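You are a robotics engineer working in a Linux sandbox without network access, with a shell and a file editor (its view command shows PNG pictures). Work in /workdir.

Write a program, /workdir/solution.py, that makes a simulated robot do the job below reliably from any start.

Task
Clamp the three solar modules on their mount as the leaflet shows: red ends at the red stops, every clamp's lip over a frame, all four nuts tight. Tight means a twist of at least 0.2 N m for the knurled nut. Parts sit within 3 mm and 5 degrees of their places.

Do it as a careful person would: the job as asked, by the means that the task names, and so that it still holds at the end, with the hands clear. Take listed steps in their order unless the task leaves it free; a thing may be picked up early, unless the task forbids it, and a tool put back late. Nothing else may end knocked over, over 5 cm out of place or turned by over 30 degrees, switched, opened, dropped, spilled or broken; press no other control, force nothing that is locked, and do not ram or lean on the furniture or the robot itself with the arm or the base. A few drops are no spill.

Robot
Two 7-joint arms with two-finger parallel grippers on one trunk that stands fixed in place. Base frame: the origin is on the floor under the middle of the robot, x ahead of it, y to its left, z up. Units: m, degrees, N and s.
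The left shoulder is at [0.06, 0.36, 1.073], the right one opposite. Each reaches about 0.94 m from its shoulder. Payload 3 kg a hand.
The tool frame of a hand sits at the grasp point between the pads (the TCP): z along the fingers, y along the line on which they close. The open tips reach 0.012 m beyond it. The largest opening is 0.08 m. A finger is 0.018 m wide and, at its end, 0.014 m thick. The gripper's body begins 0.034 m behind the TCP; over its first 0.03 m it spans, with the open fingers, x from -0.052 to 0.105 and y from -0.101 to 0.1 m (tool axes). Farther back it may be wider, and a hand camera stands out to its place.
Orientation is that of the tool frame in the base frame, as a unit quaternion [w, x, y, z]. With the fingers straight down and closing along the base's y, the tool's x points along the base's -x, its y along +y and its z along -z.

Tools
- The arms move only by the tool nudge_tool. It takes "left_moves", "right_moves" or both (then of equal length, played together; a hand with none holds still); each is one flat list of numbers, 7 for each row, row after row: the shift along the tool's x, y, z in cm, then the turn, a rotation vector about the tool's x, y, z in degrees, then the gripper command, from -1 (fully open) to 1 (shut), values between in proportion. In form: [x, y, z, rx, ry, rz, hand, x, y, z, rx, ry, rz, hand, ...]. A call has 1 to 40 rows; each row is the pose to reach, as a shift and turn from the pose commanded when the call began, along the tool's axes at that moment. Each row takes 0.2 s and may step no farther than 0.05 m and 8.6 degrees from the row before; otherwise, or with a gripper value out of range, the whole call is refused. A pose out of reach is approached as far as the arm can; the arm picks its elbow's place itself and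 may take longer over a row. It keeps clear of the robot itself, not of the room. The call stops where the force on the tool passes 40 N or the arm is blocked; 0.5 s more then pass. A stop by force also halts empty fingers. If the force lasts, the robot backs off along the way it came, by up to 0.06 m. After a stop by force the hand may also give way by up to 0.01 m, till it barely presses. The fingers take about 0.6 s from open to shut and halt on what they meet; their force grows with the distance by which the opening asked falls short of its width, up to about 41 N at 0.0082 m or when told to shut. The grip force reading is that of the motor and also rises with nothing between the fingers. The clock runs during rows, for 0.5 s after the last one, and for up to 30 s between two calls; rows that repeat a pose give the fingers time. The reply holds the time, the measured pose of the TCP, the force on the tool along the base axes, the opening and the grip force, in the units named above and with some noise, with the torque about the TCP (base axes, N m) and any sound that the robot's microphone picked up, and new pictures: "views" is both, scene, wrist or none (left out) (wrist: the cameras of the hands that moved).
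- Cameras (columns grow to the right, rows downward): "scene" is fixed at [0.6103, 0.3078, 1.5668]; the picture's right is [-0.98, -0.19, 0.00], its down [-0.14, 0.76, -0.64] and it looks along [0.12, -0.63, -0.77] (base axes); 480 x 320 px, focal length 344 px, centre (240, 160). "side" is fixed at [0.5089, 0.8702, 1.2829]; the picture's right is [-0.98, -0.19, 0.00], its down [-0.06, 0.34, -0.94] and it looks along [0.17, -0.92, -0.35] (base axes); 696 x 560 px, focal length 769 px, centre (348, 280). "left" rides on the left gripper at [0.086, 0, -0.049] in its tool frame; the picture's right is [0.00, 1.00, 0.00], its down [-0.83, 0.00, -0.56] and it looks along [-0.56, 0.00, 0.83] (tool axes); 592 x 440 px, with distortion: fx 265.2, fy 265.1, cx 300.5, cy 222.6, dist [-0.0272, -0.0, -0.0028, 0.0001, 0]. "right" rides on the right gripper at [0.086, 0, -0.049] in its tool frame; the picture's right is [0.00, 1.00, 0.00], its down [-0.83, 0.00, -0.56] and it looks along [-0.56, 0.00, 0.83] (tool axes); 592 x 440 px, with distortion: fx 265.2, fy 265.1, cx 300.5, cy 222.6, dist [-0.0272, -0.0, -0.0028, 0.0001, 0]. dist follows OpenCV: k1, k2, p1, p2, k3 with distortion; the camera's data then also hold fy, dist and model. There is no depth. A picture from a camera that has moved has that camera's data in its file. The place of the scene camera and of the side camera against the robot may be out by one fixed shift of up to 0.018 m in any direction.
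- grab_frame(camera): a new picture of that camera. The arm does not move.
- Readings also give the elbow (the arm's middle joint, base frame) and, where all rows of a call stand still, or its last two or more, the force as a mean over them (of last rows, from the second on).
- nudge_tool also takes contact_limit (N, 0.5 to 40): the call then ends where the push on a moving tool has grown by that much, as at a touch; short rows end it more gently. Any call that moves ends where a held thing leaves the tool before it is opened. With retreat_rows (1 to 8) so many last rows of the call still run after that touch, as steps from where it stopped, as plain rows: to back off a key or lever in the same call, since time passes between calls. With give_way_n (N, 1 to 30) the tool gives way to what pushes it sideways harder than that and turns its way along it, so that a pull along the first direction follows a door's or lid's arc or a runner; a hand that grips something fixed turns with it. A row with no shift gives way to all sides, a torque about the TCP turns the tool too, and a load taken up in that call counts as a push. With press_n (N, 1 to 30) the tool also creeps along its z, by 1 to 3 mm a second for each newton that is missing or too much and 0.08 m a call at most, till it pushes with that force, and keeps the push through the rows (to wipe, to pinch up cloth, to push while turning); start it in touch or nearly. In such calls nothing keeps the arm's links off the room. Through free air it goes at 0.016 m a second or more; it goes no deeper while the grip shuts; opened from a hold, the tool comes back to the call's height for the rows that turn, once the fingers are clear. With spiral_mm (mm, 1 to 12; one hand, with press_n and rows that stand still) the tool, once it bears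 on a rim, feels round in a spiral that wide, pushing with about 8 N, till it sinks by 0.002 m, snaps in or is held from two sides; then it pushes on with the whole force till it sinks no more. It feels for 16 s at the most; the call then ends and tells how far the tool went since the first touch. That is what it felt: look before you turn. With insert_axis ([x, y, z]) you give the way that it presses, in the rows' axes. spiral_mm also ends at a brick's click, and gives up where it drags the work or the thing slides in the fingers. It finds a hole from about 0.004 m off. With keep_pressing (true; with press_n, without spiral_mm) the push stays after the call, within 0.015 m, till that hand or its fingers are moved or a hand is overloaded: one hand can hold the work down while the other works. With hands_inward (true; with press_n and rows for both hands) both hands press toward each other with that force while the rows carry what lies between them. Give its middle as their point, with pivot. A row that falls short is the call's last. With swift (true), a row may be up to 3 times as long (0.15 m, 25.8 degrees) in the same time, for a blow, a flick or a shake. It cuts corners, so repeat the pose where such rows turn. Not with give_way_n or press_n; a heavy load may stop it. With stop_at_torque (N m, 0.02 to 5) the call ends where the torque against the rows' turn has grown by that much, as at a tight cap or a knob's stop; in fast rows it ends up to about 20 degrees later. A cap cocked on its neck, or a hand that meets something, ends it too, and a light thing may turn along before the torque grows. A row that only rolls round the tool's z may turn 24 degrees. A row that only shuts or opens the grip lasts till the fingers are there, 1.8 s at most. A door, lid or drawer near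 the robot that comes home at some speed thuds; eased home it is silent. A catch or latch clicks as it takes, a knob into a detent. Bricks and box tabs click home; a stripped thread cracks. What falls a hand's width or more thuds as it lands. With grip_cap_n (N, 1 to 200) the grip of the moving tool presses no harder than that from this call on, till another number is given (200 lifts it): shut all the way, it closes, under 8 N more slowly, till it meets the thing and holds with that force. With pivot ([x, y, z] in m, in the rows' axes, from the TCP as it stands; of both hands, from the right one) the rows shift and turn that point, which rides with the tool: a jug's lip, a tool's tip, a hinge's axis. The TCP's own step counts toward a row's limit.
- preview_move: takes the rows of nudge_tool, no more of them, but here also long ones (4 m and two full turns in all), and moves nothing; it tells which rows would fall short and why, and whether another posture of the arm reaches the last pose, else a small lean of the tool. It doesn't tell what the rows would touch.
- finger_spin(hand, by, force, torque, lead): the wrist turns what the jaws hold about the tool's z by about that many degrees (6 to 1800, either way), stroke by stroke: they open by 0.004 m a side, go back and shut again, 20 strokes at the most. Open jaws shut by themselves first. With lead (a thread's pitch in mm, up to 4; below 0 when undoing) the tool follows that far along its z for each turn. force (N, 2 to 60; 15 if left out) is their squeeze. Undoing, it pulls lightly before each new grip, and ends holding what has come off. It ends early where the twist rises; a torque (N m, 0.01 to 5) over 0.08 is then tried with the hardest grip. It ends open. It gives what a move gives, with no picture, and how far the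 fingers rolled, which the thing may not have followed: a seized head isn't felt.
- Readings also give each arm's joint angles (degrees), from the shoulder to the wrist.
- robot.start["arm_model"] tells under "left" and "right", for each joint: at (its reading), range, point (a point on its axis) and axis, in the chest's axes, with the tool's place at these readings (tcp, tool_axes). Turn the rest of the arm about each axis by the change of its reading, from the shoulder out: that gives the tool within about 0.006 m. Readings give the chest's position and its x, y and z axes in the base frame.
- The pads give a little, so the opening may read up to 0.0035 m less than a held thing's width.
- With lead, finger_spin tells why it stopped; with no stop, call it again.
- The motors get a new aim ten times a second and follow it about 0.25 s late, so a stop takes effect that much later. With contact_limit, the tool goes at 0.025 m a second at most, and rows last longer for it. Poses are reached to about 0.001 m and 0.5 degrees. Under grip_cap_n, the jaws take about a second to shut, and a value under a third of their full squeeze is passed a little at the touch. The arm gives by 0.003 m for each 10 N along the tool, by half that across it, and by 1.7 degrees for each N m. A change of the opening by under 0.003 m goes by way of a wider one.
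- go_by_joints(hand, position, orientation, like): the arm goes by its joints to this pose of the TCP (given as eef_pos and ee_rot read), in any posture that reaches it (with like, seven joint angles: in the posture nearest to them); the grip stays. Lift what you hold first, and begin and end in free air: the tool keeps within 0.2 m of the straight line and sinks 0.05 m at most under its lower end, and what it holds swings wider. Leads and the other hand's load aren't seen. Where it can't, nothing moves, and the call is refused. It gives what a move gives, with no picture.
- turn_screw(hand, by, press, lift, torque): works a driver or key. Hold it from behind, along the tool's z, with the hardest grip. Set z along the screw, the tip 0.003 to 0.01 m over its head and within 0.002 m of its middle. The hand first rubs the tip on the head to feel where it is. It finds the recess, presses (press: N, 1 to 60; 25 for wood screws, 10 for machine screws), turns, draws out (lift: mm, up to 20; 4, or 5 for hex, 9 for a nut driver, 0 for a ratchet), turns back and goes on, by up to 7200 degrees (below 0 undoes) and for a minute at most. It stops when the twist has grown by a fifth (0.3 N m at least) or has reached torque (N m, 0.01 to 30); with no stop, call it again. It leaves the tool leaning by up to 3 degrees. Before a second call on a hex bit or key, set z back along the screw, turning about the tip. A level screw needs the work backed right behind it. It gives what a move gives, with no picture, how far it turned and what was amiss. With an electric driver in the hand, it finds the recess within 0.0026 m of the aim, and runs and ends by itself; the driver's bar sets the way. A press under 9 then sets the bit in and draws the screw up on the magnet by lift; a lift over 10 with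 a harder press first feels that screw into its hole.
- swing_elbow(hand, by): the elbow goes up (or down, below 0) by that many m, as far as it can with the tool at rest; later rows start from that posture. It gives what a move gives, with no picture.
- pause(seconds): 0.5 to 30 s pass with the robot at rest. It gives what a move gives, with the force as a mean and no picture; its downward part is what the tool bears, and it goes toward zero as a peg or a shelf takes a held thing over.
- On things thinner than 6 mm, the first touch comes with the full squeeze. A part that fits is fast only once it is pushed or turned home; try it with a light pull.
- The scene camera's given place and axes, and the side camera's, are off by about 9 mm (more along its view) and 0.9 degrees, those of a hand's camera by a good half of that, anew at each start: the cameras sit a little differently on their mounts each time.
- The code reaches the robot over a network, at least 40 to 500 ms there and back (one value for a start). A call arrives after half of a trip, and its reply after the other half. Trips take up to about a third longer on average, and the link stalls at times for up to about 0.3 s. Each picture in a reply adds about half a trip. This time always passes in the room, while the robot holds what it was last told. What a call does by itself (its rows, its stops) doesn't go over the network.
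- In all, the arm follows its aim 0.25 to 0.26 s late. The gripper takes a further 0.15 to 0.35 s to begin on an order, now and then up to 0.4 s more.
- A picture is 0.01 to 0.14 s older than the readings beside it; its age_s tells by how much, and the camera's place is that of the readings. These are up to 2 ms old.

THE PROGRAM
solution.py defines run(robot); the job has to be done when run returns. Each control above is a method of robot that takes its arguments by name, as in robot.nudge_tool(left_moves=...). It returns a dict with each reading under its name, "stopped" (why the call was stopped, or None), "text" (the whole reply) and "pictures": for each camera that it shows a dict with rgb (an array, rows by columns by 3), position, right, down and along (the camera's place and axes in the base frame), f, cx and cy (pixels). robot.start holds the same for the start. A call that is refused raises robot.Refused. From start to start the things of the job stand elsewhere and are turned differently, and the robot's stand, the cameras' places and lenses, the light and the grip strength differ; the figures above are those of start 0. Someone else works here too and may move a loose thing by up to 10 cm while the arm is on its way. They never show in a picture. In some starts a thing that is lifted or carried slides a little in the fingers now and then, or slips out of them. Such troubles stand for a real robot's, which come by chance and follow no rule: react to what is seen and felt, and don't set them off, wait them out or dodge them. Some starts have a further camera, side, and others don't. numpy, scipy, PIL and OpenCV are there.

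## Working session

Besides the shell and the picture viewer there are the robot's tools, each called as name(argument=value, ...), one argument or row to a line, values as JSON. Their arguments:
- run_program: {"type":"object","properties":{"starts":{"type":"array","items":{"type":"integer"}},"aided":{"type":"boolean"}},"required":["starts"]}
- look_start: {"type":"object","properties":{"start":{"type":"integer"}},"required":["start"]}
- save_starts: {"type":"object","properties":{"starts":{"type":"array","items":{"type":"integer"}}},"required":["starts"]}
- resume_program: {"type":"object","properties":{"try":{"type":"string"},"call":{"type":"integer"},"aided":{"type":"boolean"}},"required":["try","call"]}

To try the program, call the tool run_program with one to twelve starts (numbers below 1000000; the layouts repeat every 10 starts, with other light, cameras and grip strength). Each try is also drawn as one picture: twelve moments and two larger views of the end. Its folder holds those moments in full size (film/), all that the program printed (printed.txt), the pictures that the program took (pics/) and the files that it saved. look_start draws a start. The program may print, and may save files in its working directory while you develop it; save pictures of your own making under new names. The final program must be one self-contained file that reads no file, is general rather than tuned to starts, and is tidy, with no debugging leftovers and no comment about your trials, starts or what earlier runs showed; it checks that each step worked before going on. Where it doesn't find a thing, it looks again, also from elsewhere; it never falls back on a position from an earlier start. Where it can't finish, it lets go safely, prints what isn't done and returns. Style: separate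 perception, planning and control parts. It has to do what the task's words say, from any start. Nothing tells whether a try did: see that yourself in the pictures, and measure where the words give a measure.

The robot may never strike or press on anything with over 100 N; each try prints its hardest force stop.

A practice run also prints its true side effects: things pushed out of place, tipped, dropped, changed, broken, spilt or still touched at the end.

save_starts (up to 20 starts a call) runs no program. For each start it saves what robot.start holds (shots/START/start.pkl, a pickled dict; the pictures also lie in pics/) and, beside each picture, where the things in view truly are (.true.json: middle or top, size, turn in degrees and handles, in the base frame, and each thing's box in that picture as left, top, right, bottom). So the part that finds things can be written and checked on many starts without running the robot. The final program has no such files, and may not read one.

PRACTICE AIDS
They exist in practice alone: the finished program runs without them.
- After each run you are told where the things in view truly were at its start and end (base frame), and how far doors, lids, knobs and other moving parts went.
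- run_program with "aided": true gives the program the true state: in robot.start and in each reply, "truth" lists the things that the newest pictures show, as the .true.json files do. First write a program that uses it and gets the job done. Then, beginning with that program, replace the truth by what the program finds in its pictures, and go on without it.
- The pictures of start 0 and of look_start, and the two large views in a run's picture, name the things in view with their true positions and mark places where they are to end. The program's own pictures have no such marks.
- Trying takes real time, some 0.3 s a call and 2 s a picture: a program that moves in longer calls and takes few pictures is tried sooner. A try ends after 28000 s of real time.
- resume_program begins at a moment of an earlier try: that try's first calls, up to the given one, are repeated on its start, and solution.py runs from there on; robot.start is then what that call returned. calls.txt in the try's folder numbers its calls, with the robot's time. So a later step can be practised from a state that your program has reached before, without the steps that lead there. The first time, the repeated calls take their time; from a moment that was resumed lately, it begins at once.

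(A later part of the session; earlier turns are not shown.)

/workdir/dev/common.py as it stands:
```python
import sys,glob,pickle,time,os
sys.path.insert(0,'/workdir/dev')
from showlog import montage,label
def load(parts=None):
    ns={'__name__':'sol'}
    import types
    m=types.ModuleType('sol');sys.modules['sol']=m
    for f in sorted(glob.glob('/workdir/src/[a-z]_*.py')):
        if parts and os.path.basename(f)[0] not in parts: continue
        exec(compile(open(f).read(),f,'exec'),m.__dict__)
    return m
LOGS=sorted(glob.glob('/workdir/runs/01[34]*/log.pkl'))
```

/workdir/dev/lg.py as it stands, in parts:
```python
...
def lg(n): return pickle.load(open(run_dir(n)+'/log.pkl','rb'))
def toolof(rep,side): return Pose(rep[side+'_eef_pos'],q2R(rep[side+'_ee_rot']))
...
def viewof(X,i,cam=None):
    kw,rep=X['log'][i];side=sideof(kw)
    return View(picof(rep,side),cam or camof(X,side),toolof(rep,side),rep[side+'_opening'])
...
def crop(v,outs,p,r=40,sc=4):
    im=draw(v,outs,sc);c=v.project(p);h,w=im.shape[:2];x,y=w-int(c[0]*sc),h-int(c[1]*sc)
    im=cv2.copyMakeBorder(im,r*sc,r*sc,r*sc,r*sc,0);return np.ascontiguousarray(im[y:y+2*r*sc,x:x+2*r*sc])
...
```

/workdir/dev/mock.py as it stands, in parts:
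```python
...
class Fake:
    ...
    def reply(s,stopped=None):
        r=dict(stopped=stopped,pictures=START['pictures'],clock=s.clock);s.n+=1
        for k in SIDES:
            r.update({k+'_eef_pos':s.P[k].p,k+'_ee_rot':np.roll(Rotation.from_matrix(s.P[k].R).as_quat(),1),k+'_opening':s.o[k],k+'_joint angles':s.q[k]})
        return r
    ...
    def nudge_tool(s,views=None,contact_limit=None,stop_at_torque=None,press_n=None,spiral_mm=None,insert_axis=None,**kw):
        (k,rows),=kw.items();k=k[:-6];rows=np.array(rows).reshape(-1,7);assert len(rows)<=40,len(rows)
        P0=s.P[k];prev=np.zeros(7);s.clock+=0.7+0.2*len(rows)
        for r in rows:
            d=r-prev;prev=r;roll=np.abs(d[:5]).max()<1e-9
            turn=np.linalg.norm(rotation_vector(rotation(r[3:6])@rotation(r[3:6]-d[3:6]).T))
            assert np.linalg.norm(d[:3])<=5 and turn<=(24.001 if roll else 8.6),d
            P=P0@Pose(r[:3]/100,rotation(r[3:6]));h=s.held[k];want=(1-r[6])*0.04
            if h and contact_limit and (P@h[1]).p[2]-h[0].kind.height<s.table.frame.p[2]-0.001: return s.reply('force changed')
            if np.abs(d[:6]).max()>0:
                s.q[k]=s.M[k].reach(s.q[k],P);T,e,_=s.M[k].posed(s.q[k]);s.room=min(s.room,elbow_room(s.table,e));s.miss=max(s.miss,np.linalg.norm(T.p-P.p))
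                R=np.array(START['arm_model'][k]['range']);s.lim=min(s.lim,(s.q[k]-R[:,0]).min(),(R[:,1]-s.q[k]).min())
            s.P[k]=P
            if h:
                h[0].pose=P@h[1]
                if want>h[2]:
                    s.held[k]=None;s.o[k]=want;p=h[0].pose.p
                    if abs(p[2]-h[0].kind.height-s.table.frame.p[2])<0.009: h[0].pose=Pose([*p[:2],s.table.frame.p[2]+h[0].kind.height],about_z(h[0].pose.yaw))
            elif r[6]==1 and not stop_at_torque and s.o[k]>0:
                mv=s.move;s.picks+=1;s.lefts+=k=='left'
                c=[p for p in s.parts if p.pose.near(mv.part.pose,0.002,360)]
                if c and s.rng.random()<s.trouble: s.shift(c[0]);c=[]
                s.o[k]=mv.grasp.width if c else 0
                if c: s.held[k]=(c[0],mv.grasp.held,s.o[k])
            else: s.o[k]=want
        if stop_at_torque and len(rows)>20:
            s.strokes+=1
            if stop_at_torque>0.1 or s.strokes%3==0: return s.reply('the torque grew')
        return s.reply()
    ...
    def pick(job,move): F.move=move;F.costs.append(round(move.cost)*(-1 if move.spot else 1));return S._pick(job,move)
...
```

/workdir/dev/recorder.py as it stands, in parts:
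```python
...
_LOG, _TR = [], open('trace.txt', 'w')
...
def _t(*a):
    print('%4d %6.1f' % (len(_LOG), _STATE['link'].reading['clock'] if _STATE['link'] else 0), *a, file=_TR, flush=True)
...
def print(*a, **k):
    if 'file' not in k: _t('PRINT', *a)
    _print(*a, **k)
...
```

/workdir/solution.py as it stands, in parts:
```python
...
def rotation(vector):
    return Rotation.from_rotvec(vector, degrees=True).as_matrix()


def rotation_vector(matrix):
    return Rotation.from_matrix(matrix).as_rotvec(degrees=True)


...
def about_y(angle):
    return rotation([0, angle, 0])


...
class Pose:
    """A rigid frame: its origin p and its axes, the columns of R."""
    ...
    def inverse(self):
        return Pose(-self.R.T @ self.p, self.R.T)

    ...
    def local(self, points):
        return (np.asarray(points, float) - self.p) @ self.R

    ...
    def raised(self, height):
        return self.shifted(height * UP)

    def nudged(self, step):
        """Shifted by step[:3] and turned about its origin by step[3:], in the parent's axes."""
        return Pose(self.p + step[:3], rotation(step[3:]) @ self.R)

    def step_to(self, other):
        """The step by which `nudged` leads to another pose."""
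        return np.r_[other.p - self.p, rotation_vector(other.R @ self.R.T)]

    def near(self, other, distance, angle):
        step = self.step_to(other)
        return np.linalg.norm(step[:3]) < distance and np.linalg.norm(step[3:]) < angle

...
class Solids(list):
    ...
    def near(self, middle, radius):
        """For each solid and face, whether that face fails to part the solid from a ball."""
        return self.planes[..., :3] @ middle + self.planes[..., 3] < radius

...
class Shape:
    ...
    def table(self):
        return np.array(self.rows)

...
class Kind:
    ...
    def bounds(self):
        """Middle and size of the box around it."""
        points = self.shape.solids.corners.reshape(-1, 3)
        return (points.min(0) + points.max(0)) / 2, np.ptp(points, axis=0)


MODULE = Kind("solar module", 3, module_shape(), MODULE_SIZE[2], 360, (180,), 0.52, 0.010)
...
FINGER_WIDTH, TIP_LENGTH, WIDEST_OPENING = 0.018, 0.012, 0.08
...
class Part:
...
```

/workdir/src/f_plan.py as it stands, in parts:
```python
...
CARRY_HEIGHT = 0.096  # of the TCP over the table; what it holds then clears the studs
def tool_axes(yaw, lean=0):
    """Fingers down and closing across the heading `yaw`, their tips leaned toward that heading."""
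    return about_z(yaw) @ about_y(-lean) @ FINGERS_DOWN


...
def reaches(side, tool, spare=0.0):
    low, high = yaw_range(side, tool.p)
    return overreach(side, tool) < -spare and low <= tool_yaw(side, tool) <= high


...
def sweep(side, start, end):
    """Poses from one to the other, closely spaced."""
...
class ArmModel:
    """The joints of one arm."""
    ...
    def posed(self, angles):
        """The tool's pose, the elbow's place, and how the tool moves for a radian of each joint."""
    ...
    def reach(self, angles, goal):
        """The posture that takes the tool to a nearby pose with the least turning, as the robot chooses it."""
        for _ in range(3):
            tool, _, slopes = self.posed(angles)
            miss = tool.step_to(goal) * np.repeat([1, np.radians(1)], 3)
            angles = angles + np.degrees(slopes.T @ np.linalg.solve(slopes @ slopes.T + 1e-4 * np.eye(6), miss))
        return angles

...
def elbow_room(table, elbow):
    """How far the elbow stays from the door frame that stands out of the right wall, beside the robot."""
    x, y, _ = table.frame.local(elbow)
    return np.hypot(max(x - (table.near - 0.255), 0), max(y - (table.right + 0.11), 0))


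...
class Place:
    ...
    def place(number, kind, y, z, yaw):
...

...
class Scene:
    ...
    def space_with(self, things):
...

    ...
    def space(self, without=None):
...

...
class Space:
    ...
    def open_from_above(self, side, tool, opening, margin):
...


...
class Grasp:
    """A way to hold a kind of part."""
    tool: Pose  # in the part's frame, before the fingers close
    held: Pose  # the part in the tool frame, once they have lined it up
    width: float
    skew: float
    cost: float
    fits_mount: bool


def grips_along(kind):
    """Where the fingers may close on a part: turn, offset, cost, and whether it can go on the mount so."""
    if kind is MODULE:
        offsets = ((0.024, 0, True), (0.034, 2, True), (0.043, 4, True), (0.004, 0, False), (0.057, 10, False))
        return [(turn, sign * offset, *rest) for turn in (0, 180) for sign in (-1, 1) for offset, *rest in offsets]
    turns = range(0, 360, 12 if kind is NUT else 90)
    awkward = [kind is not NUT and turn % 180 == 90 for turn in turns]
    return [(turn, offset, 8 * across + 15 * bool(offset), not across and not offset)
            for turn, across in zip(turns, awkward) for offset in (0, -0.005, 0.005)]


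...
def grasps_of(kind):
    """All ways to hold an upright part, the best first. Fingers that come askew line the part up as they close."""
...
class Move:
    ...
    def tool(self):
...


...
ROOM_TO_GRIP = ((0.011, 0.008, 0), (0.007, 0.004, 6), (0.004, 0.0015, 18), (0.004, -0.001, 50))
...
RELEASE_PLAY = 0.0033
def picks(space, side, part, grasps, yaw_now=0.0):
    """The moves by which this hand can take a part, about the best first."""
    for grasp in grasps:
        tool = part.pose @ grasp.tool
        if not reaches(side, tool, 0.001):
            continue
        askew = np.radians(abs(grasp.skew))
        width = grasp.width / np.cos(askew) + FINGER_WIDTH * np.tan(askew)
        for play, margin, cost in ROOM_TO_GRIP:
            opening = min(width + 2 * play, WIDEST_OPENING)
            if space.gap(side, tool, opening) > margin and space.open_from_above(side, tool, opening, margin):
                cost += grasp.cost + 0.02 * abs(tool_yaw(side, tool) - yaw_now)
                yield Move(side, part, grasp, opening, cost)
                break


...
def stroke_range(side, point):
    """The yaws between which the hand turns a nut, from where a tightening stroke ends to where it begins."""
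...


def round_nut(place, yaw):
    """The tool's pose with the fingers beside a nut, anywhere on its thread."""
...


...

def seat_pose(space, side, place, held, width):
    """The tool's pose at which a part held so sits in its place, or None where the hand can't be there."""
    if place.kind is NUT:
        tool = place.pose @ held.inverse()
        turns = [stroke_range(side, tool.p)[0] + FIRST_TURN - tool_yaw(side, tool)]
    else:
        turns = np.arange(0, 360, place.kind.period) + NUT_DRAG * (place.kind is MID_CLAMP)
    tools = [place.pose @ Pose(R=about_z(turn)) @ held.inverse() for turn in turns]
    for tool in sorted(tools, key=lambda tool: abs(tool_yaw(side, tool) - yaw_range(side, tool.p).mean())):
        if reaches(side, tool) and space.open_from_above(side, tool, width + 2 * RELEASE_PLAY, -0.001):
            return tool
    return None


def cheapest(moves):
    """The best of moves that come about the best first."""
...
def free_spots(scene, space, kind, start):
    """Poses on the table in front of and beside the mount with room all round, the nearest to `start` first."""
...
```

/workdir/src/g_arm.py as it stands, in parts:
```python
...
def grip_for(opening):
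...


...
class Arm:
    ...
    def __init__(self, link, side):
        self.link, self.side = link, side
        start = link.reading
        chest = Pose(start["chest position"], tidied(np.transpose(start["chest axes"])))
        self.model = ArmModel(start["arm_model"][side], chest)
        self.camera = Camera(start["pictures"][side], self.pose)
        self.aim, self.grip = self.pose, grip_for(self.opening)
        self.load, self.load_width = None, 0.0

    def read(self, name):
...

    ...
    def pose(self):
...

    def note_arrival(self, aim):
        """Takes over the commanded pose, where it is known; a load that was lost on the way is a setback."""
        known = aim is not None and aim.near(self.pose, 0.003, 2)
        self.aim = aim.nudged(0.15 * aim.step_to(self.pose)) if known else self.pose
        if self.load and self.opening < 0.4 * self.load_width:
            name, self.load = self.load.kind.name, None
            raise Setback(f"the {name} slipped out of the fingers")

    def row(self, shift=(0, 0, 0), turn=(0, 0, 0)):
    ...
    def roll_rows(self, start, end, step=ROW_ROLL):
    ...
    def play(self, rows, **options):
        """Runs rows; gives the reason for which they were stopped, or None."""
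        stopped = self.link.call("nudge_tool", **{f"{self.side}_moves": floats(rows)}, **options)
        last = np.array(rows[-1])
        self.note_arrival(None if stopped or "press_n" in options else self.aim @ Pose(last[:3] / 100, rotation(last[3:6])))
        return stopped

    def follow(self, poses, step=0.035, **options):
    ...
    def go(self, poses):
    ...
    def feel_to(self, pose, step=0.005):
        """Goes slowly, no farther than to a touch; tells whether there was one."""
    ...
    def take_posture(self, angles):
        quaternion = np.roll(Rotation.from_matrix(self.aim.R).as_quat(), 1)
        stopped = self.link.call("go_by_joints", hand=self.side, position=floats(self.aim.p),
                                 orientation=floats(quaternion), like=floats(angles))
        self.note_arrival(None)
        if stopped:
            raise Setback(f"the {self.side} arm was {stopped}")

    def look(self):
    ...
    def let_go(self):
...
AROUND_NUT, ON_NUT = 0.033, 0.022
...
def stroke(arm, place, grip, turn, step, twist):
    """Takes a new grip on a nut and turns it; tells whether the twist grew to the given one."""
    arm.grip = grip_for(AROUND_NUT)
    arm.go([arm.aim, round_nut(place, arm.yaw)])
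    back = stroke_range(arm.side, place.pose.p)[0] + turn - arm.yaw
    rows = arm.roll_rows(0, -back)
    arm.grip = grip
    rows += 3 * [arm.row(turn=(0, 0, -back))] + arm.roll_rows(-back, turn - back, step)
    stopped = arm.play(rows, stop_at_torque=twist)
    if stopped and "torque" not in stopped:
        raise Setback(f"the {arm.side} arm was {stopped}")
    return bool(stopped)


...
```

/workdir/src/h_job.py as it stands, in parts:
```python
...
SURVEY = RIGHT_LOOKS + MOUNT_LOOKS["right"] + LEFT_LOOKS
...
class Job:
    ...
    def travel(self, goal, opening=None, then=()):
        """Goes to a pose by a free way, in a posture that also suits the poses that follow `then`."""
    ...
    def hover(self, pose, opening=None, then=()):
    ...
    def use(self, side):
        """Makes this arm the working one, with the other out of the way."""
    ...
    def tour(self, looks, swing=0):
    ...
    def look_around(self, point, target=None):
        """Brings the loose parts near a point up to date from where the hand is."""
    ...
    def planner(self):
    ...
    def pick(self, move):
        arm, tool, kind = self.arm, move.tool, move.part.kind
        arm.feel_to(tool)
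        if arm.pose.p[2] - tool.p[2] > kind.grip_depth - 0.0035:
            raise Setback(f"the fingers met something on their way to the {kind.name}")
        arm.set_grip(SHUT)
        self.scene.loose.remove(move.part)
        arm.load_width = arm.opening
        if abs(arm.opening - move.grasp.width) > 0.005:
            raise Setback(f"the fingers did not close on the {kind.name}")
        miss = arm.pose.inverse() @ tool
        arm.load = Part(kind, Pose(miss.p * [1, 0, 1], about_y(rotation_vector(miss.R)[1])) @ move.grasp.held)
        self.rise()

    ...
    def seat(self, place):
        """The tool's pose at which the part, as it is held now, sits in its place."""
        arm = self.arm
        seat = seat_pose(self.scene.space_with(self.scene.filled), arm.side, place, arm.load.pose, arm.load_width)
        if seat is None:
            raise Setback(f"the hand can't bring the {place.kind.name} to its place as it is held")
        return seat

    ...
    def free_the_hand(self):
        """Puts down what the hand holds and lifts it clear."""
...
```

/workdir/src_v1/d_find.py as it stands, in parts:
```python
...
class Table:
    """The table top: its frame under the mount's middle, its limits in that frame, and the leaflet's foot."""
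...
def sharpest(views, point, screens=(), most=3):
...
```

```bash
cd /workdir; cp -r src src_v2; python - <<'E'
import re
def sub(f,a,b):
    s=open(f).read(); assert s.count(a)==1,(f,a,s.count(a)); open(f,'w').write(s.replace(a,b))
g='src/g_arm.py'
sub(g,'''        self.aim, self.grip = self.pose, grip_for(self.opening)
''','''        self.aim, self.aim_weight, self.grip = self.pose, 1, grip_for(self.opening)
''')
sub(g,'''    def note_arrival(self, aim):
        """Takes over the commanded pose, where it is known; a load that was lost on the way is a setback."""
        known = aim is not None and aim.near(self.pose, 0.003, 2)
        self.aim = aim.nudged(0.15 * aim.step_to(self.pose)) if known else self.pose
''','''    def note_arrival(self, aim, weight=0):
        """Takes over the commanded pose, where it is known; a load that was lost on the way is a setback.

        Each move ends a little beside its aim, so a reading corrects the aim only by its share of the weight.
        """
        if aim is not None and aim.near(self.pose, 0.008, 4):
            self.aim_weight = min(self.aim_weight + weight, 30)
            self.aim = aim.nudged(weight / self.aim_weight * aim.step_to(self.pose))
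        else:
            self.aim, self.aim_weight = self.pose, 1.5
''')
sub(g,'''        last = np.array(rows[-1])
        self.note_arrival(None if stopped or "press_n" in options else self.aim @ Pose(last[:3] / 100, rotation(last[3:6])))
        return stopped
''','''        way = Pose(np.array(rows[-1][:3]) / 100, rotation(rows[-1][3:6]))
        moved_freely = np.linalg.norm(way.p) > 0.003 and np.linalg.norm(self.read("ft_force")) < 2.5
        self.note_arrival(None if stopped or "press_n" in options else self.aim @ way,
                          moved_freely * (3 if "contact_limit" in options else 1))
        return stopped
''')
sub(g,'''        self.note_arrival(None)
        if stopped:''','''        self.note_arrival(None if stopped else self.aim)
        if stopped:''')
sub(g,'''    arm.grip = grip_for(AROUND_NUT)
    arm.go([arm.aim, round_nut(place, arm.yaw)])
    back = stroke_range(arm.side, place.pose.p)[0] + turn - arm.yaw
    rows = arm.roll_rows(0, -back)
    arm.grip = grip
    rows += 3 * [arm.row(turn=(0, 0, -back))] + arm.roll_rows(-back, turn - back, step)
    stopped = arm.play(rows, stop_at_torque=twist)
''','''    arm.grip = grip_for(AROUND_NUT)
    centred = round_nut(place, arm.yaw)
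    if not arm.aim.near(centred, 0.0003, 0.3):
        arm.go([arm.aim, centred])
    back = stroke_range(arm.side, place.pose.p)[0] + turn - arm.yaw
    arm.play([arm.row()] + arm.roll_rows(0, -back))
    arm.grip = grip
    stopped = arm.play(arm.roll_rows(0, 3, 1) + arm.roll_rows(3, turn, step), stop_at_torque=twist)
''')
p='src/f_plan.py'
sub(p,'''def seat_pose(space, side, place, held, width):
    """The tool's pose at which a part held so sits in its place, or None where the hand can't be there."""''',
'''def seat_pose(space, side, place, held, width, leeway=0.0):
    """The tool's pose at which a part held so sits in its place, or None where the hand can't be there."""''')
sub(p,'''        if reaches(side, tool) and space.open_from_above(side, tool, width + 2 * RELEASE_PLAY, -0.001):''',
'''        if reaches(side, tool, -leeway) and space.open_from_above(side, tool, width + 2 * RELEASE_PLAY, -0.001 - leeway):''')
sub(p,'''    fits_mount: bool

''','''    fits_mount: bool

    @property
    def width_askew(self):
        askew = np.radians(abs(self.skew))
        return self.width / np.cos(askew) + FINGER_WIDTH * np.tan(askew)

    def held_at(self, opening):
        """The part in the tool frame where the fingers have halted at this opening, short of lining it up."""
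        share = np.clip((opening + 0.001 - self.width) / (self.width_askew - self.width), 0, 1) if self.skew else 0
        return self.held.nudged(share * self.held.step_to(self.tool.inverse()))

''')
sub(p,'''        askew = np.radians(abs(grasp.skew))
        width = grasp.width / np.cos(askew) + FINGER_WIDTH * np.tan(askew)
        for play, margin, cost in ROOM_TO_GRIP:
            opening = min(width + 2 * play, WIDEST_OPENING)''','''        for play, margin, cost in ROOM_TO_GRIP:
            opening = min(grasp.width_askew + 2 * play, WIDEST_OPENING)''')
j='src/h_job.py'
sub(j,'''        if abs(arm.opening - move.grasp.width) > 0.005:
''','''        if not grasp.width - 0.005 < arm.opening < grasp.width_askew + 0.003:
''')
sub(j,'''        arm, tool, kind = self.arm, move.tool, move.part.kind
        arm.feel_to(tool)''','''        arm, tool, kind, grasp = self.arm, move.tool, move.part.kind, move.grasp
        arm.feel_to(tool)''')
sub(j,'''        arm.load = Part(kind, Pose(miss.p * [1, 0, 1], about_y(rotation_vector(miss.R)[1])) @ move.grasp.held)
''','''        miss = Pose(miss.p * [1, 0, 1], about_y(rotation_vector(miss.R)[1]))
        arm.load = Part(kind, miss @ grasp.held_at(arm.opening))
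''')
sub(j,'''        seat = seat_pose(self.scene.space_with(self.scene.filled), arm.side, place, arm.load.pose, arm.load_width)
''','''        space = self.scene.space_with(self.scene.filled)
        seat = seat_pose(space, arm.side, place, arm.load.pose, arm.load_width, leeway=0.004)
''')
E
cat > dev/x_topple.py <<'E'

# test bed: one end clamp and its nut, then topple the other small parts and look at them
_lay = lay_out
def lay_out(mount, red):
    P = _lay(mount, red)
    return [P[6], P[9]]
_do = Job.do
def _do2(self):
    _do(self)
    rng = np.random.default_rng(int(1e4 * self.scene.mount.p[0]))
    scene = self.scene
    self.use("right"); arm = self.arm
    spots = []
    for part in [p for p in scene.loose if p.kind is not MODULE]:
        try:
            pl = self.planner()
            if part not in scene.loose: continue
            grasps = [g for g in grasps_of(part.kind) if not g.skew and abs(g.width - (part.kind.bounds[1][0] if rng.random() < 0.4 else g.width)) < 0.002]
            move = cheapest(picks(pl.space(part), "right", part, grasps, arm.yaw))
            if move is None or move.cost > 30: continue
            self.hover(move.tool, move.opening)
            self.look_around(part.pose.p, part)
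            if part not in scene.loose: continue
            self.pick(move)
            spot = next(s for s in free_spots(scene, scene.space(), part.kind, Pose(scene.table.frame.place([-0.17, rng.uniform(-0.25, 0.15), 0.02]))) if scene.table.frame.local(s.p)[0] > scene.table.near + 0.07)
            yaw = rng.uniform(-30, 30)
            self.travel(Pose(spot.p + [0, 0, 0.12], tool_axes(yaw, 0)))
            lean = rng.choice([35, 50, 62, 68])
            arm.go(sweep("right", arm.aim, Pose(spot.p + [0, 0, rng.uniform(0.05, 0.08)], tool_axes(yaw, lean))))
            arm.let_go()
            arm.go([arm.aim.raised(0.06)])
            arm.go(sweep("right", arm.aim, Pose(spot.p + [0, 0, 0.12], tool_axes(yaw, 0))))
            scene.loose.append(Part(part.kind, spot))
        except Setback as e:
            print("topple:", e); self.free_the_hand()
    _t("SURVEY")
    for k in range(2):
        self.tour(SURVEY, next(self.swings))
    seen = {}
    for kw, rep in _LOG[-40:]:
        for t in rep.get("truth", []):
            if t["name"] in ("mid clamp", "end clamp", "knurled nut") and t["centre"][2] < 0.765 and abs(t.get("tilt", 0)) > 10 and rep["pictures"]:
                seen[tuple(np.round(t["centre"], 3))] = t
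    _t("CLOSE")
    for t in seen.values():
        print(t["name"], t["tilt"], end="; ")
        for k in range(2):
            try:
                self.travel(Pose([*t["centre"][:2], scene.level + CARRY_HEIGHT], tool_axes(rng.uniform(-80, 80), rng.choice([-24, 0, 42]))), 0.05)
                arm.look()
            except Setback as e:
                pass
Job.do = _do2
Job.what_is_not_done = lambda self: []
E
cat src/[a-z]_*.py dev/x_topple.py dev/recorder.py > solution.py; python -m py_compile solution.py; cd dev; sed -i 's/if stop_at_torque and len(rows)>20:/if stop_at_torque and abs(rows[0,5]-1)<1e-6 and len(rows)>10:/' mock.py; python mock.py 0 2 0 0
```

```text
Traceback (most recent call last):
  File "/workdir/dev/mock.py", line 81, in <module>
    F=world(seed,float(sys.argv[3]),float(sys.argv[4]));stub(F);t0=time.time();S.run(F)
                                                                               ~~~~~^^^
  File "/workdir/src/h_job.py", line 317, in run
    job.do()
    ~~~~~~^^
  File "/workdir/src/h_job.py", line 273, in do
    self.get_to_know_the_workplace()
    ~~~~~~~~~~~~~~~~~~~~~~~~~~~~~~^^
  File "/workdir/src/h_job.py", line 85, in get_to_know_the_workplace
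    left.go(sweep("left", left.aim, PARKED["left"]))
    ~~~~~~~^^^^^^^^^^^^^^^^^^^^^^^^^^^^^^^^^^^^^^^^^
  File "/workdir/src/g_arm.py", line 123, in go
    stopped = self.follow(poses)
  File "/workdir/src/g_arm.py", line 117, in follow
    stopped = self.play(rows + 2 * rows[-1:], **options)
  File "/workdir/src/g_arm.py", line 98, in play
    moved_freely = np.linalg.norm(way.p) > 0.003 and np.linalg.norm(self.read("ft_force")) < 2.5
                                                                    ~~~~~~~~~^^^^^^^^^^^^
  File "/workdir/src/g_arm.py", line 55, in read
    return self.link.reading[f"{self.side}_{name}"]
           ~~~~~~~~~~~~~~~~~^^^^^^^^^^^^^^^^^^^^^^^
KeyError: 'left_ft_force'
```

```bash
cd /workdir/dev; sed -i "s/k+'_opening':s.o\[k\],/k+'_opening':s.o[k],k+'_ft_force':[0,0,0],/" mock.py; python mock.py 0 2 0 0
```

```text
0 t642 cpu22 calls 290 room 0.176 lim 26 miss 0.0 posts 4 left 0 [-6, -27]
1 t683 cpu25 calls 299 room 0.176 lim 12 miss 0.0 posts 4 left 1 [-61, -16]
```

run_program(
  starts=[104],
  aided=true,
)

```text
start 104: the program ran to its end; ended at 575 s after 215 calls; force stops 0; side effects: none; picture: runs/024_start104/film.png
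truly, at the start (base frame, m): solar module middle [0.837, 0.028, 0.747], turned -160.0 degrees; solar module middle [0.693, -0.477, 0.747], turned 83.0 degrees; solar module middle [0.779, -0.598, 0.747], turned -64.0 degrees; end clamp middle [0.674, -0.015, 0.749], turned -153.0 degrees; mid clamp middle [0.617, 0.048, 0.747], turned 159.0 degrees; mid clamp middle [0.652, -0.152, 0.747], turned 94.0 degrees; end clamp middle [0.676, -0.204, 0.749], turned 87.0 degrees; knurled nut middle [0.644, -0.369, 0.748], turned 162.0 degrees; knurled nut middle [0.605, -0.201, 0.748], turned 166.0 degrees; knurled nut middle [0.572, -0.285, 0.748], turned 161.0 degrees; knurled nut middle [0.577, -0.39, 0.748], turned 49.0 degrees
truly, at the end (base frame, m): solar module middle [0.837, 0.028, 0.747], turned -160.0 degrees; solar module middle [0.693, -0.477, 0.747], turned 83.0 degrees; solar module middle [0.779, -0.598, 0.747], turned -64.0 degrees; end clamp middle [0.791, -0.339, 0.779], turned 90.0 degrees; mid clamp middle [0.649, -0.144, 0.747], turned 98.0 degrees; mid clamp middle [0.633, -0.307, 0.747], turned 175.0 degrees; end clamp middle [0.615, -0.212, 0.754], turned 95.0 degrees; knurled nut middle [0.63, -0.071, 0.748], turned 165.0 degrees; knurled nut middle [0.599, -0.583, 0.753], turned -73.0 degrees; knurled nut middle [0.79, -0.342, 0.796], turned -167.0 degrees; knurled nut middle [0.617, -0.133, 0.75], turned 47.0 degrees
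end clamp 90; knurled nut 90; knurled nut 49; Done: all parts sit, all nuts are tight.
strokes 8!t!ssst!
```

```bash
cd /workdir; grep -v "find_parts\|next_move" runs/024_start104/trace.txt | cut -c1-200 | sed -n 5,70p
```

```text
  28   76.2 pick width 0.0279 force 22.8 held [0.1, -0.0, -0.7] 
  34   86.8    nudge_tool {'contact_limit': 6} [0.7907, -0.346, 0.7903] F [0.3, 0.1, -1.2] o 0.0279 stopped in row 14 (right hand): the force on the tool changed by as much as was asked; the []
  34   90.5 lower_into_seat True off [0.7, 0.1, 0.6] 
  42  110.9 placed_part end clamp 0.61 [0.7, 0.2, 0.2] mm [-0.4, -0.1, -0.1] deg 
  48  129.3 pick width 0.0239 force 23.4 held [-0.2, 0.0, 0.2] 
  54  140.4 lower_into_seat True off [0.7, -0.1, 0.0] 
  75  218.9 stroke 0.10 True yaw -57 Mz 0.06 grip 6.7 
  77  223.3 stroke 0.22 True yaw 93 Mz 0.07 grip 22.8 
  79  233.7 stroke 0.30 False yaw -104 Mz 0.12 grip 23.2 
  81  245.7 stroke 0.30 False yaw -104 Mz 0.08 grip 23.1 
  83  257.8 stroke 0.30 False yaw -104 Mz 0.13 grip 23.2 
  85  263.0 stroke 0.22 True yaw 86 Mz 0.15 grip 23.0 
  85  263.0 tighten_nut True rrrrrrrr!t!ssst! 
  93  279.4 placed_part knurled nut 0.83 [-0.0, 0.0, 0.2] mm [0.0, 0.0, 0.0] deg 
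  98  294.1 pick width 0.0278 force 23.1 held [-0.5, 0.0, 0.5] 
 100  298.2    nudge_tool {} [0.6096, -0.2733, 0.8348] F [1.0, -0.8, -1.3] o 0.0278  [('right hand out of reach, approached as far as the arm can', 'row 10 (row 10: joint 2, 5 at its end (1 is at the 
 104  310.1    go_by_joints {'hand': 'right', 'like': [78.0, 53.0, -73.0, 121.0, 63.0, 60.0, -34.0]} [0.6105, -0.2737, 0.8748] F [0.2, -0.2, 0.0] o 0.0348  []
 105  312.1    go_by_joints {'hand': 'right', 'like': [71.0, 41.0, -64.0, 122.0, 51.0, 50.0, -28.0]} [0.6101, -0.2735, 0.8751] F [0.1, 0.7, 0.4] o 0.0348  []
 107  316.6 found_again end clamp [0.6761, -0.2079, 0.7575] yaw 87.4 tilt 0.0 -> [0.6775, -0.2064, 0.7574] yaw 86.8 tilt 0.0 
 107  316.6 found_again mid clamp [0.61, -0.2738, 0.7545] yaw 0.0 tilt 0.0 -> None 
 110  326.4 pick width 0.0238 force 23.3 held [-0.1, 0.0, -0.5] 
 117  342.1 found_again knurled nut [0.6102, -0.1338, 0.7565] yaw 0.0 tilt 0.0 -> None 
 120  351.4 pick width 0.0280 force 23.5 held [0.5, 0.0, 0.4] 
 127  367.1 found_again mid clamp [0.6102, -0.1338, 0.7545] yaw 0.0 tilt 0.0 -> None 
 130  378.1 pick width 0.0238 force 22.8 held [0.4, 0.0, -0.8] 
 140  404.1 pick width 0.0241 force 22.6 held [-0.2, 0.0, -0.5] 
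 142  407.4    nudge_tool {} [0.6099, -0.0732, 0.8129] F [-0.2, 0.0, -0.4] o 0.024  [('right hand out of reach, approached as far as the arm can', 'row 11 (row 11: joint 2, 5 at its end (1 is at the s
 147  421.0 found_again knurled nut [0.6102, -0.0738, 0.7565] yaw 0.0 tilt 0.0 -> None 
 150  432.3 pick width 0.0244 force 22.8 held [-3.7, 0.0, 0.7] 
 155  444.3 SURVEY
 191  520.2 CLOSE
 191  520.2 PRINT end clamp 90
 194  524.3    go_by_joints {'hand': 'right', 'like': [57.0, 53.0, -54.0, 97.0, 45.0, 82.0, -11.0]} [0.6148, -0.2123, 0.8357] F [0.6, 0.5, 0.1] o 0.0495  []
 195  526.0    go_by_joints {'hand': 'right', 'like': [47.0, 45.0, -40.0, 98.0, 33.0, 76.0, -4.0]} [0.6151, -0.2121, 0.8359] F [-0.5, -0.3, 0.3] o 0.0495  []
 197  531.7 PRINT knurled nut 90
 198  531.7    go_by_joints {'hand': 'right', 'like': [80.0, 52.0, -48.0, 130.0, 65.0, -5.0, 10.0]} [0.6152, -0.2114, 0.8362] F [-0.5, 0.1, 0.3] o 0.0495  []
 199  533.6    go_by_joints {'hand': 'right', 'like': [86.0, 58.0, -54.0, 127.0, 81.0, 2.0, -1.0]} [0.6154, -0.2113, 0.8362] F [0.7, 0.1, -0.6] o 0.0495  []
 200  535.0    nudge_tool {} [0.6028, -0.5448, 0.8372] F [0.6, 1.0, -0.5] o 0.0495 stopped in row 14 (right hand): the arm was blocked (forearm on something outside); the co []
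 201  539.7    go_by_joints {'hand': 'right', 'like': [-19.0, 25.0, 0.0, 124.0, 6.0, 30.0, -61.0]} [0.603, -0.5447, 0.8373] F [-0.1, -0.5, -0.1] o 0.0495  []
 202  541.2    go_by_joints {'hand': 'right', 'like': [-5.0, 26.0, -13.0, 123.0, 17.0, 31.0, -69.0]} [0.6027, -0.5447, 0.837] F [0.5, 0.2, 0.1] o 0.0495  []
 204  545.8 PRINT knurled nut 49
 207  552.8    go_by_joints {'hand': 'right', 'like': [94.0, 76.0, -70.0, 109.0, 37.0, 51.0, 82.0]} [0.6169, -0.132, 0.8361] F [-1.0, -0.4, -0.2] o 0.0495  []
 209  561.1 PRINT Done: all parts sit, all nuts are tight.
 211  563.1    go_by_joints {'hand': 'right', 'like': [3.0, 36.0, 6.0, 128.0, -51.0, -28.0, 15.0]} [0.6172, -0.1329, 0.8355] F [0.4, 1.2, 0.7] o 0.0556  []
 212  565.0    go_by_joints {'hand': 'right', 'like': [-7.0, 37.0, 18.0, 131.0, -40.0, -24.0, 1.0]} [0.6167, -0.1327, 0.8356] F [-0.9, -1.4, -0.1] o 0.0556  []
 213  566.4    go_by_joints {'hand': 'right', 'like': [-15.0, 38.0, 28.0, 133.0, -27.0, -23.0, -14.0]} [0.6172, -0.1328, 0.8355] F [-0.1, 0.2, -0.1] o 0.0556  []
 214  567.8    go_by_joints {'hand': 'right', 'like': [-20.0, 40.0, 37.0, 134.0, -13.0, -22.0, -30.0]} [0.6172, -0.1327, 0.8355] F [-0.1, -0.7, 0.1] o 0.0556  []
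 215  569.1    go_by_joints {'hand': 'right', 'like': [-25.0, 43.0, 44.0, 135.0, 3.0, -21.0, -46.0]} [0.6171, -0.1324, 0.8356] F [-0.1, -0.3, 1.1] o 0.0556  []
 216  574.8 PRINT strokes 8!t!ssst!
```

View /workdir/runs/024_start104/film.png

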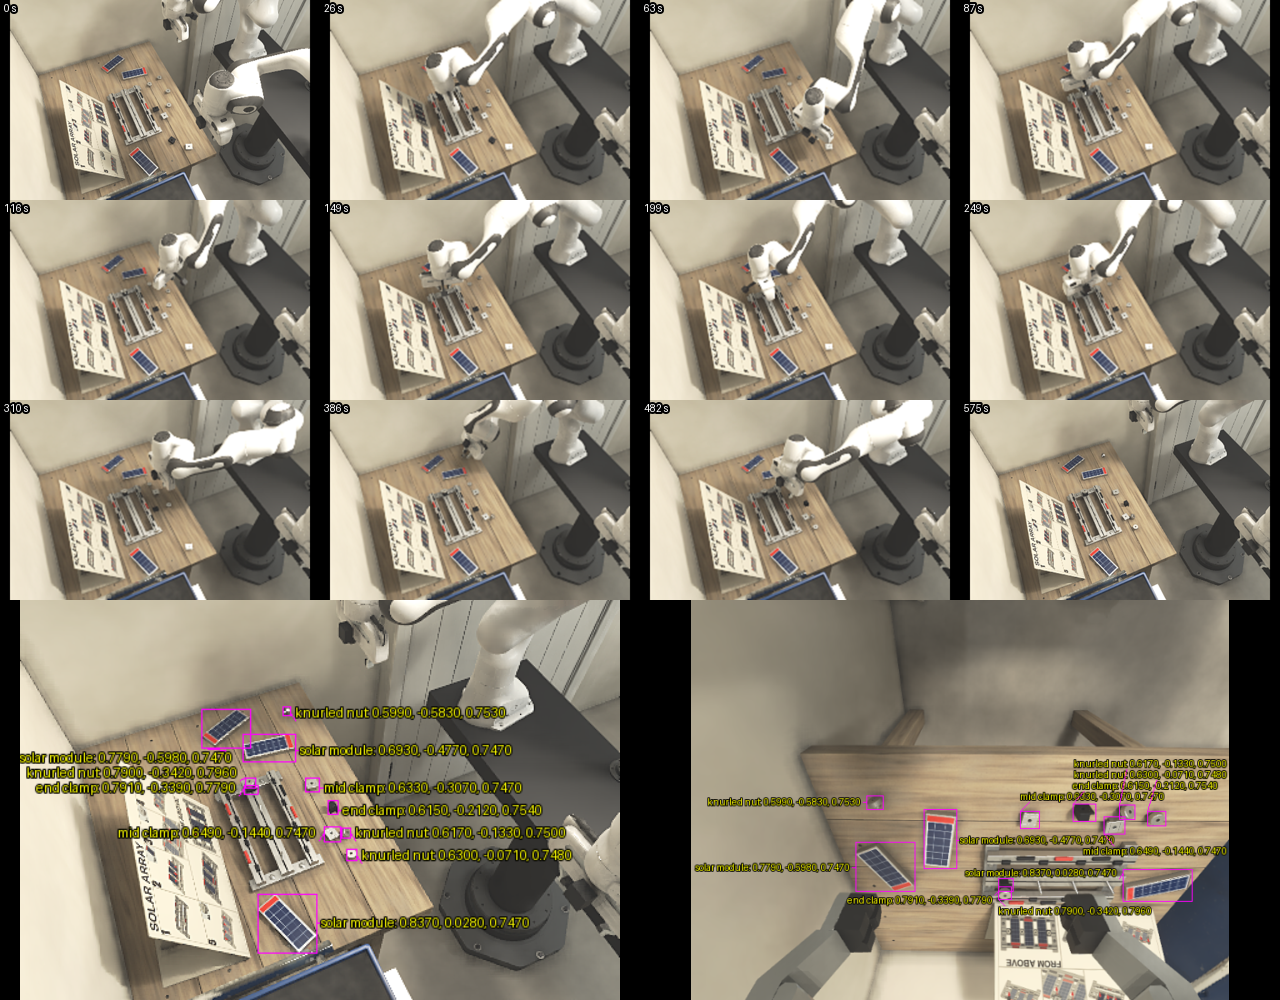

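```bash
cd /workdir/dev; python lg.py 104 196 205; python - <<'E'
from lg import *
X=lg(104);L=X['log'];print(X['world'][0],X['world'][2:5])
print(L[200][1]['stopped'])
r0=L[0][1];M=ArmModel(r0['arm_model']['right'],Pose(r0['chest position']))
def pts(M,angles):
    frame, points = Pose(), []
    for point, axis, turn in zip(M.points, M.axes, rotation(M.axes * (angles - M.at)[:, None])):
        points.append(frame.place(point));frame = frame @ Pose(point - turn @ point, turn)
    return np.array(points)
print(pts(M,np.array(L[200][1]['right_joint angles'])).round(3))
print(r0['arm_model']['right']['range'])
for i in (100,142): print({k:v for k,v in L[i][1].items() if 'reach' in k},L[i][1]['right_joint angles'])
E
```

```text
196 531.7 r [ 0.615 -0.212  0.836] yaw -26 lean 42 elbow [ 0.17 -0.1   1.23] [ 79  50 -48 131  56  -6  18] o 0.050 
197 533.6 r [ 0.615 -0.211  0.836] yaw -26 lean 42 elbow [ 0.17 -0.09  1.23] [ 80  51 -48 130  63  -5  12] o 0.050 
198 535.0 r [ 0.615 -0.211  0.836] yaw -26 lean 42 elbow [ 0.15 -0.08  1.21] [ 84  56 -52 128  76   0   3] o 0.050 
199 539.7 r [ 0.603 -0.545  0.837] yaw 37 lean 4 elbow [ 0.25 -0.45  1.32] [-26  25   7 124   0  29 -57] o 0.050 stopped in row 14 (right hand): the arm was blocked (forearm
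200 541.2 r [ 0.603 -0.545  0.837] yaw 37 lean 4 elbow [ 0.26 -0.43  1.32] [-21  25   2 124   5  30 -60] o 0.050 
201 542.6 r [ 0.603 -0.545  0.837] yaw 37 lean 4 elbow [ 0.27 -0.4   1.32] [ -6  26 -12 123  16  31 -68] o 0.050 
202 544.8 r [ 0.599 -0.583  0.836] yaw 51 lean 24 elbow [ 0.3  -0.37  1.3 ] [  7  33 -25 113 -12  47 -59] o 0.050 
203 545.8 r [ 0.599 -0.583  0.836] yaw 51 lean 24 elbow [ 0.3  -0.37  1.3 ] [  7  33 -25 113 -12  47 -59] o 0.050 
204 551.6 r [ 0.617 -0.132  0.836] yaw -68 lean 42 elbow [ 0.13 -0.06  1.17] [ 90  65 -63 110  21  46  91] o 0.050 
[ 0.7900839  -0.22998968  0.7695011 ] (np.float64(-0.27999999999999986), np.float64(-0.46399999999999975), np.float64(0.352000000000001))
None
[[ 0.06  -0.36   1.073]
 [ 0.06  -0.36   1.073]
 [ 0.184 -0.407  1.36 ]
 [ 0.255 -0.431  1.325]
 [ 0.512 -0.517  1.041]
 [ 0.512 -0.517  1.041]
 [ 0.598 -0.548  0.937]]
[[-164.0, 164.0], [-99.0, 99.0], [-164.0, 164.0], [6.0, 174.0], [-164.0, 164.0], [-33.0, 179.0], [-209.0, 119.0]]
{} [103.7, 98.7, -68.5, 136.8, 163.7, 43.6, -66.0]
{} [109.9, 98.9, -67.8, 114.3, 163.9, 17.3, -61.9]
```

```bash
cd /workdir/dev; python - <<'E'
from lg import *
np.set_printoptions(linewidth=200,suppress=True)
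X=lg(104);L=X['log'];w=X['world'];M0=Pose(w[0],w[1]);T=Table(M0.raised(-0.03),w[2],w[3],w[4],Pose(w[5],w[6]))
r0=L[0][1];M=ArmModel(r0['arm_model']['right'],Pose(r0['chest position']))
i=199
print(L[i][1]['stopped'])
q=np.array(L[i-1][1]['right_joint angles']);P=toolof(L[i-1][1],'right')
print(L[i-1][0]['like'])
for r in np.array(L[i][0]['right_moves']).reshape(-1,7):
    G=P@Pose(r[:3]/100,rotation(r[3:6]));q=M.reach(q,G);t,e,_=M.posed(q)
    print(G.p.round(3),q.round(),e.round(3),round(elbow_room(T,e),3))
E
```

```text
stopped in row 14 (right hand): the arm was blocked (forearm on something outside); the commanded pose is now the measured one
[85.63084344084322, 58.170771351926916, -53.59026326625263, 126.7070571789123, 81.15610385851924, 2.0177309285944145, -0.8763155351225926]
[ 0.614 -0.24   0.836] [ 52.  37. -23. 127.  78. -19. -24.] [ 0.239 -0.18   1.278] 0.403
[ 0.613 -0.268  0.836] [ 39.  31. -15. 135.  55. -19. -13.] [ 0.254 -0.231  1.302] 0.353
[ 0.612 -0.297  0.837] [ 26.  27.  -8. 138.  42. -18. -13.] [ 0.261 -0.276  1.316] 0.307
[ 0.611 -0.325  0.837] [ 13.  25.  -2. 140.  31. -15. -15.] [ 0.262 -0.316  1.326] 0.268
[ 0.609 -0.354  0.837] [  1.  23.   4. 141.  22. -10. -18.] [ 0.258 -0.35   1.332] 0.234
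[ 0.608 -0.383  0.837] [ -9.  22.   9. 140.  16.  -4. -23.] [ 0.253 -0.379  1.336] 0.205
[ 0.607 -0.411  0.837] [-18.  22.  13. 138.  12.   2. -29.] [ 0.248 -0.401  1.337] 0.183
[ 0.606 -0.44   0.837] [-23.  22.  14. 136.   9.   8. -35.] [ 0.244 -0.416  1.337] 0.168
[ 0.604 -0.468  0.837] [-26.  22.  14. 133.   7.  15. -40.] [ 0.242 -0.427  1.336] 0.156
[ 0.603 -0.497  0.838] [-28.  23.  13. 130.   3.  21. -46.] [ 0.242 -0.437  1.333] 0.147
[ 0.602 -0.525  0.838] [-29.  24.  12. 127.  -0.  26. -50.] [ 0.244 -0.445  1.329] 0.138
[ 0.601 -0.554  0.838] [-30.  25.  10. 123.  -4.  30. -55.] [ 0.247 -0.453  1.324] 0.131
[ 0.6   -0.582  0.838] [-31.  27.   8. 120.  -7.  34. -59.] [ 0.251 -0.46   1.318] 0.123
[ 0.6   -0.582  0.838] [-31.  27.   8. 120.  -7.  34. -59.] [ 0.251 -0.46   1.318] 0.123
[ 0.6   -0.582  0.838] [-31.  27.   8. 120.  -7.  34. -59.] [ 0.251 -0.46   1.318] 0.123
```

```bash
cd /workdir/dev; python - <<'E'
from lg import *
np.set_printoptions(linewidth=200,suppress=True)
X=lg(104);L=X['log'];w=X['world'];M0=Pose(w[0],w[1]);T=Table(M0.raised(-0.03),w[2],w[3],w[4],Pose(w[5],w[6]))
r0=L[0][1];M=ArmModel(r0['arm_model']['right'],Pose(r0['chest position']))
i=199
P=toolof(L[i-1][1],'right')
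rows=np.array(L[i][0]['right_moves']).reshape(-1,7);print(rows[:3].round(1))
for q in (np.array(L[i-1][0]['like']),np.array(L[196][1]['right_joint angles'])):
  for r in rows:
    G=P@Pose(r[:3]/100,rotation(r[3:6]));q=M.reach(q,G);t,e,J=M.posed(q)
    print(G.p.round(3),q.round(),e.round(3),round(elbow_room(T,e),3),np.linalg.svd(J)[1][-1].round(3))
E
```

```text
[[ -0.9  -2.6   0.8  -3.4   3.2  -4.   -0.2]
 [ -1.7  -5.2   1.5  -6.5   6.4  -8.1  -0.2]
 [ -2.6  -7.8   2.3  -9.5   9.6 -12.5  -0.2]]
[ 0.614 -0.24   0.836] [ 73.  48. -45. 124. 101.  -3. -36.] [ 0.194 -0.115  1.242] 0.469 0.043
[ 0.613 -0.268  0.836] [ 75.  48. -51. 126. 109.   6. -50.] [ 0.192 -0.116  1.245] 0.468 0.086
[ 0.612 -0.297  0.837] [ 74.  47. -55. 128. 108.  14. -58.] [ 0.199 -0.126  1.253] 0.458 0.111
[ 0.611 -0.325  0.837] [ 71.  46. -57. 130. 105.  20. -64.] [ 0.209 -0.14   1.262] 0.444 0.13
[ 0.609 -0.354  0.837] [ 68.  44. -59. 131. 100.  26. -69.] [ 0.221 -0.154  1.269] 0.429 0.147
[ 0.608 -0.383  0.837] [ 64.  44. -60. 131.  94.  31. -73.] [ 0.233 -0.168  1.272] 0.416 0.16
[ 0.607 -0.411  0.837] [ 60.  44. -62. 130.  88.  36. -77.] [ 0.246 -0.18   1.272] 0.403 0.169
[ 0.606 -0.44   0.837] [ 56.  45. -63. 129.  83.  41. -80.] [ 0.26  -0.192  1.269] 0.392 0.175
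[ 0.604 -0.468  0.837] [ 52.  46. -64. 126.  78.  45. -84.] [ 0.273 -0.203  1.264] 0.381 0.18
[ 0.603 -0.497  0.838] [ 49.  48. -64. 124.  73.  49. -88.] [ 0.287 -0.215  1.257] 0.37 0.184
[ 0.602 -0.525  0.838] [ 45.  50. -64. 121.  69.  52. -93.] [ 0.3   -0.226  1.249] 0.36 0.186
[ 0.601 -0.554  0.838] [ 41.  52. -64. 118.  65.  54. -97.] [ 0.312 -0.238  1.24 ] 0.35 0.187
[ 0.6   -0.582  0.838] [  38.   54.  -64.  115.   62.   55. -101.] [ 0.323 -0.249  1.231] 0.341 0.186
[ 0.6   -0.582  0.838] [  38.   54.  -64.  115.   62.   55. -101.] [ 0.323 -0.249  1.231] 0.341 0.186
[ 0.6   -0.582  0.838] [  38.   54.  -64.  115.   62.   55. -101.] [ 0.323 -0.249  1.231] 0.341 0.186
[ 0.614 -0.24   0.836] [ 63.  39. -36. 134.  51. -14.   7.] [ 0.218 -0.158  1.276] 0.425 0.089
[ 0.613 -0.268  0.836] [ 46.  32. -24. 138.  40. -18.   2.] [ 0.245 -0.218  1.302] 0.366 0.096
[ 0.612 -0.297  0.837] [ 31.  27. -16. 140.  28. -17.  -0.] [ 0.256 -0.268  1.317] 0.316 0.106
[ 0.611 -0.325  0.837] [ 17.  24.  -9. 142.  17. -14.  -2.] [ 0.259 -0.312  1.327] 0.272 0.118
[ 0.609 -0.354  0.837] [  2.  23.  -0. 142.   7. -10.  -5.] [ 0.257 -0.352  1.333] 0.231 0.127
[ 0.608 -0.383  0.837] [-12.  22.   9. 141.  -0.  -4.  -9.] [ 0.252 -0.389  1.335] 0.195 0.13
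[ 0.607 -0.411  0.837] [-25.  22.  17. 139.  -4.   2. -16.] [ 0.245 -0.418  1.336] 0.165 0.134
[ 0.606 -0.44   0.837] [-33.  23.  22. 136.  -6.   8. -23.] [ 0.239 -0.439  1.334] 0.144 0.146
[ 0.604 -0.468  0.837] [-38.  24.  24. 133.  -8.  15. -30.] [ 0.235 -0.454  1.332] 0.13 0.162
[ 0.603 -0.497  0.838] [-41.  25.  24. 130.  -9.  21. -36.] [ 0.234 -0.465  1.329] 0.119 0.178
[ 0.602 -0.525  0.838] [-42.  26.  23. 126. -12.  26. -42.] [ 0.234 -0.474  1.325] 0.11 0.189
[ 0.601 -0.554  0.838] [-43.  27.  22. 123. -15.  31. -47.] [ 0.236 -0.482  1.32 ] 0.102 0.194
[ 0.6   -0.582  0.838] [-44.  28.  21. 119. -18.  35. -52.] [ 0.238 -0.489  1.314] 0.095 0.194
[ 0.6   -0.582  0.838] [-44.  28.  21. 119. -18.  35. -52.] [ 0.238 -0.489  1.314] 0.095 0.194
[ 0.6   -0.582  0.838] [-44.  28.  21. 119. -18.  35. -52.] [ 0.238 -0.489  1.314] 0.095 0.194
```

```bash
cd /workdir/dev; cat showlog.py | head -30; python - <<'E'
from lg import *
X=lg(104);L=X['log'];ims=[]
T=[t for t in L[192][1]['truth'] if 'module' not in t['name']]
for i in (190,193,196,203,204,205,206,207,208):
    if L[i][1]['pictures']: print(i,[(t['name'],t['centre'],t['size'],t['yaw'],t['tilt']) for t in L[i][1]['truth'] if t.get('tilt',0)>5 and 'leaf' not in t['name']])
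for p in ([0.615,-0.212,0.754],[0.617,-0.133,0.75],[0.599,-0.583,0.753],[0.633,-0.307,0.75]):
    vs=[viewof(X,i) for i in range(155,209) if L[i][1]['pictures']];p=np.array(p)
    vs=sharpest(vs,p,most=20)
    ims+=[crop(v,[],p,r=32,sc=3) for v in (vs[:3]+vs[4::2]+vs)[:7]]
cv2.imwrite('/tmp/a.png',np.vstack([np.hstack(ims[k:k+7]) for k in range(0,28,7)])[...,::-1])
E
```

```text
import sys,pickle,cv2,numpy as np
def montage(ims,nc,out,sc=1.0):
    ims=[cv2.resize(np.ascontiguousarray(i),None,fx=sc,fy=sc,interpolation=cv2.INTER_CUBIC if sc>1 else cv2.INTER_AREA) if sc!=1 else i for i in ims]
    h=max(i.shape[0] for i in ims);w=max(i.shape[1] for i in ims)
    ims=[cv2.copyMakeBorder(i if i.ndim==3 else cv2.cvtColor(i,cv2.COLOR_GRAY2RGB),0,h-i.shape[0],0,w-i.shape[1],0) for i in ims]
    while len(ims)%nc: ims.append(ims[0]*0)
    cv2.imwrite(out,np.vstack([np.hstack(ims[i:i+nc]) for i in range(0,len(ims),nc)])[:,:,::-1])
def label(im,t):
    im=np.ascontiguousarray(im);cv2.putText(im,str(t),(5,18),0,0.6,(255,255,0),2);return im
if __name__=='__main__':
    L=pickle.load(open(sys.argv[1],'rb'))['log']
    idx=eval(sys.argv[4]) if len(sys.argv)>4 else range(len(L))
    montage([label(L[i]['pic']['rgb'][::-1,::-1],'%d %s'%(i,L[i]['tag'])) for i in idx],int(sys.argv[3]),'view/a.png',float(sys.argv[2]))
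190 [('end clamp', [0.615, -0.212, 0.754], [0.025, 0.028, 0.018], 95.0, 90), ('knurled nut', [0.599, -0.583, 0.753], [0.025, 0.025, 0.017], -73.0, 90), ('knurled nut', [0.617, -0.133, 0.75], [0.025, 0.025, 0.017], 47.0, 49)]
196 [('end clamp', [0.615, -0.212, 0.754], [0.025, 0.028, 0.018], 95.0, 90), ('knurled nut', [0.599, -0.583, 0.753], [0.025, 0.025, 0.017], -73.0, 90), ('knurled nut', [0.617, -0.133, 0.75], [0.025, 0.025, 0.017], 47.0, 49)]
203 [('end clamp', [0.615, -0.212, 0.754], [0.025, 0.028, 0.018], 95.0, 90), ('knurled nut', [0.599, -0.583, 0.753], [0.025, 0.025, 0.017], -73.0, 90), ('knurled nut', [0.617, -0.133, 0.75], [0.025, 0.025, 0.017], 47.0, 49)]
205 [('end clamp', [0.615, -0.212, 0.754], [0.025, 0.028, 0.018], 95.0, 90), ('knurled nut', [0.599, -0.583, 0.753], [0.025, 0.025, 0.017], -73.0, 90), ('knurled nut', [0.617, -0.133, 0.75], [0.025, 0.025, 0.017], 47.0, 49)]
208 [('end clamp', [0.615, -0.212, 0.754], [0.025, 0.028, 0.018], 95.0, 90), ('knurled nut', [0.599, -0.583, 0.753], [0.025, 0.025, 0.017], -73.0, 90), ('knurled nut', [0.617, -0.133, 0.75], [0.025, 0.025, 0.017], 47.0, 49)]
```

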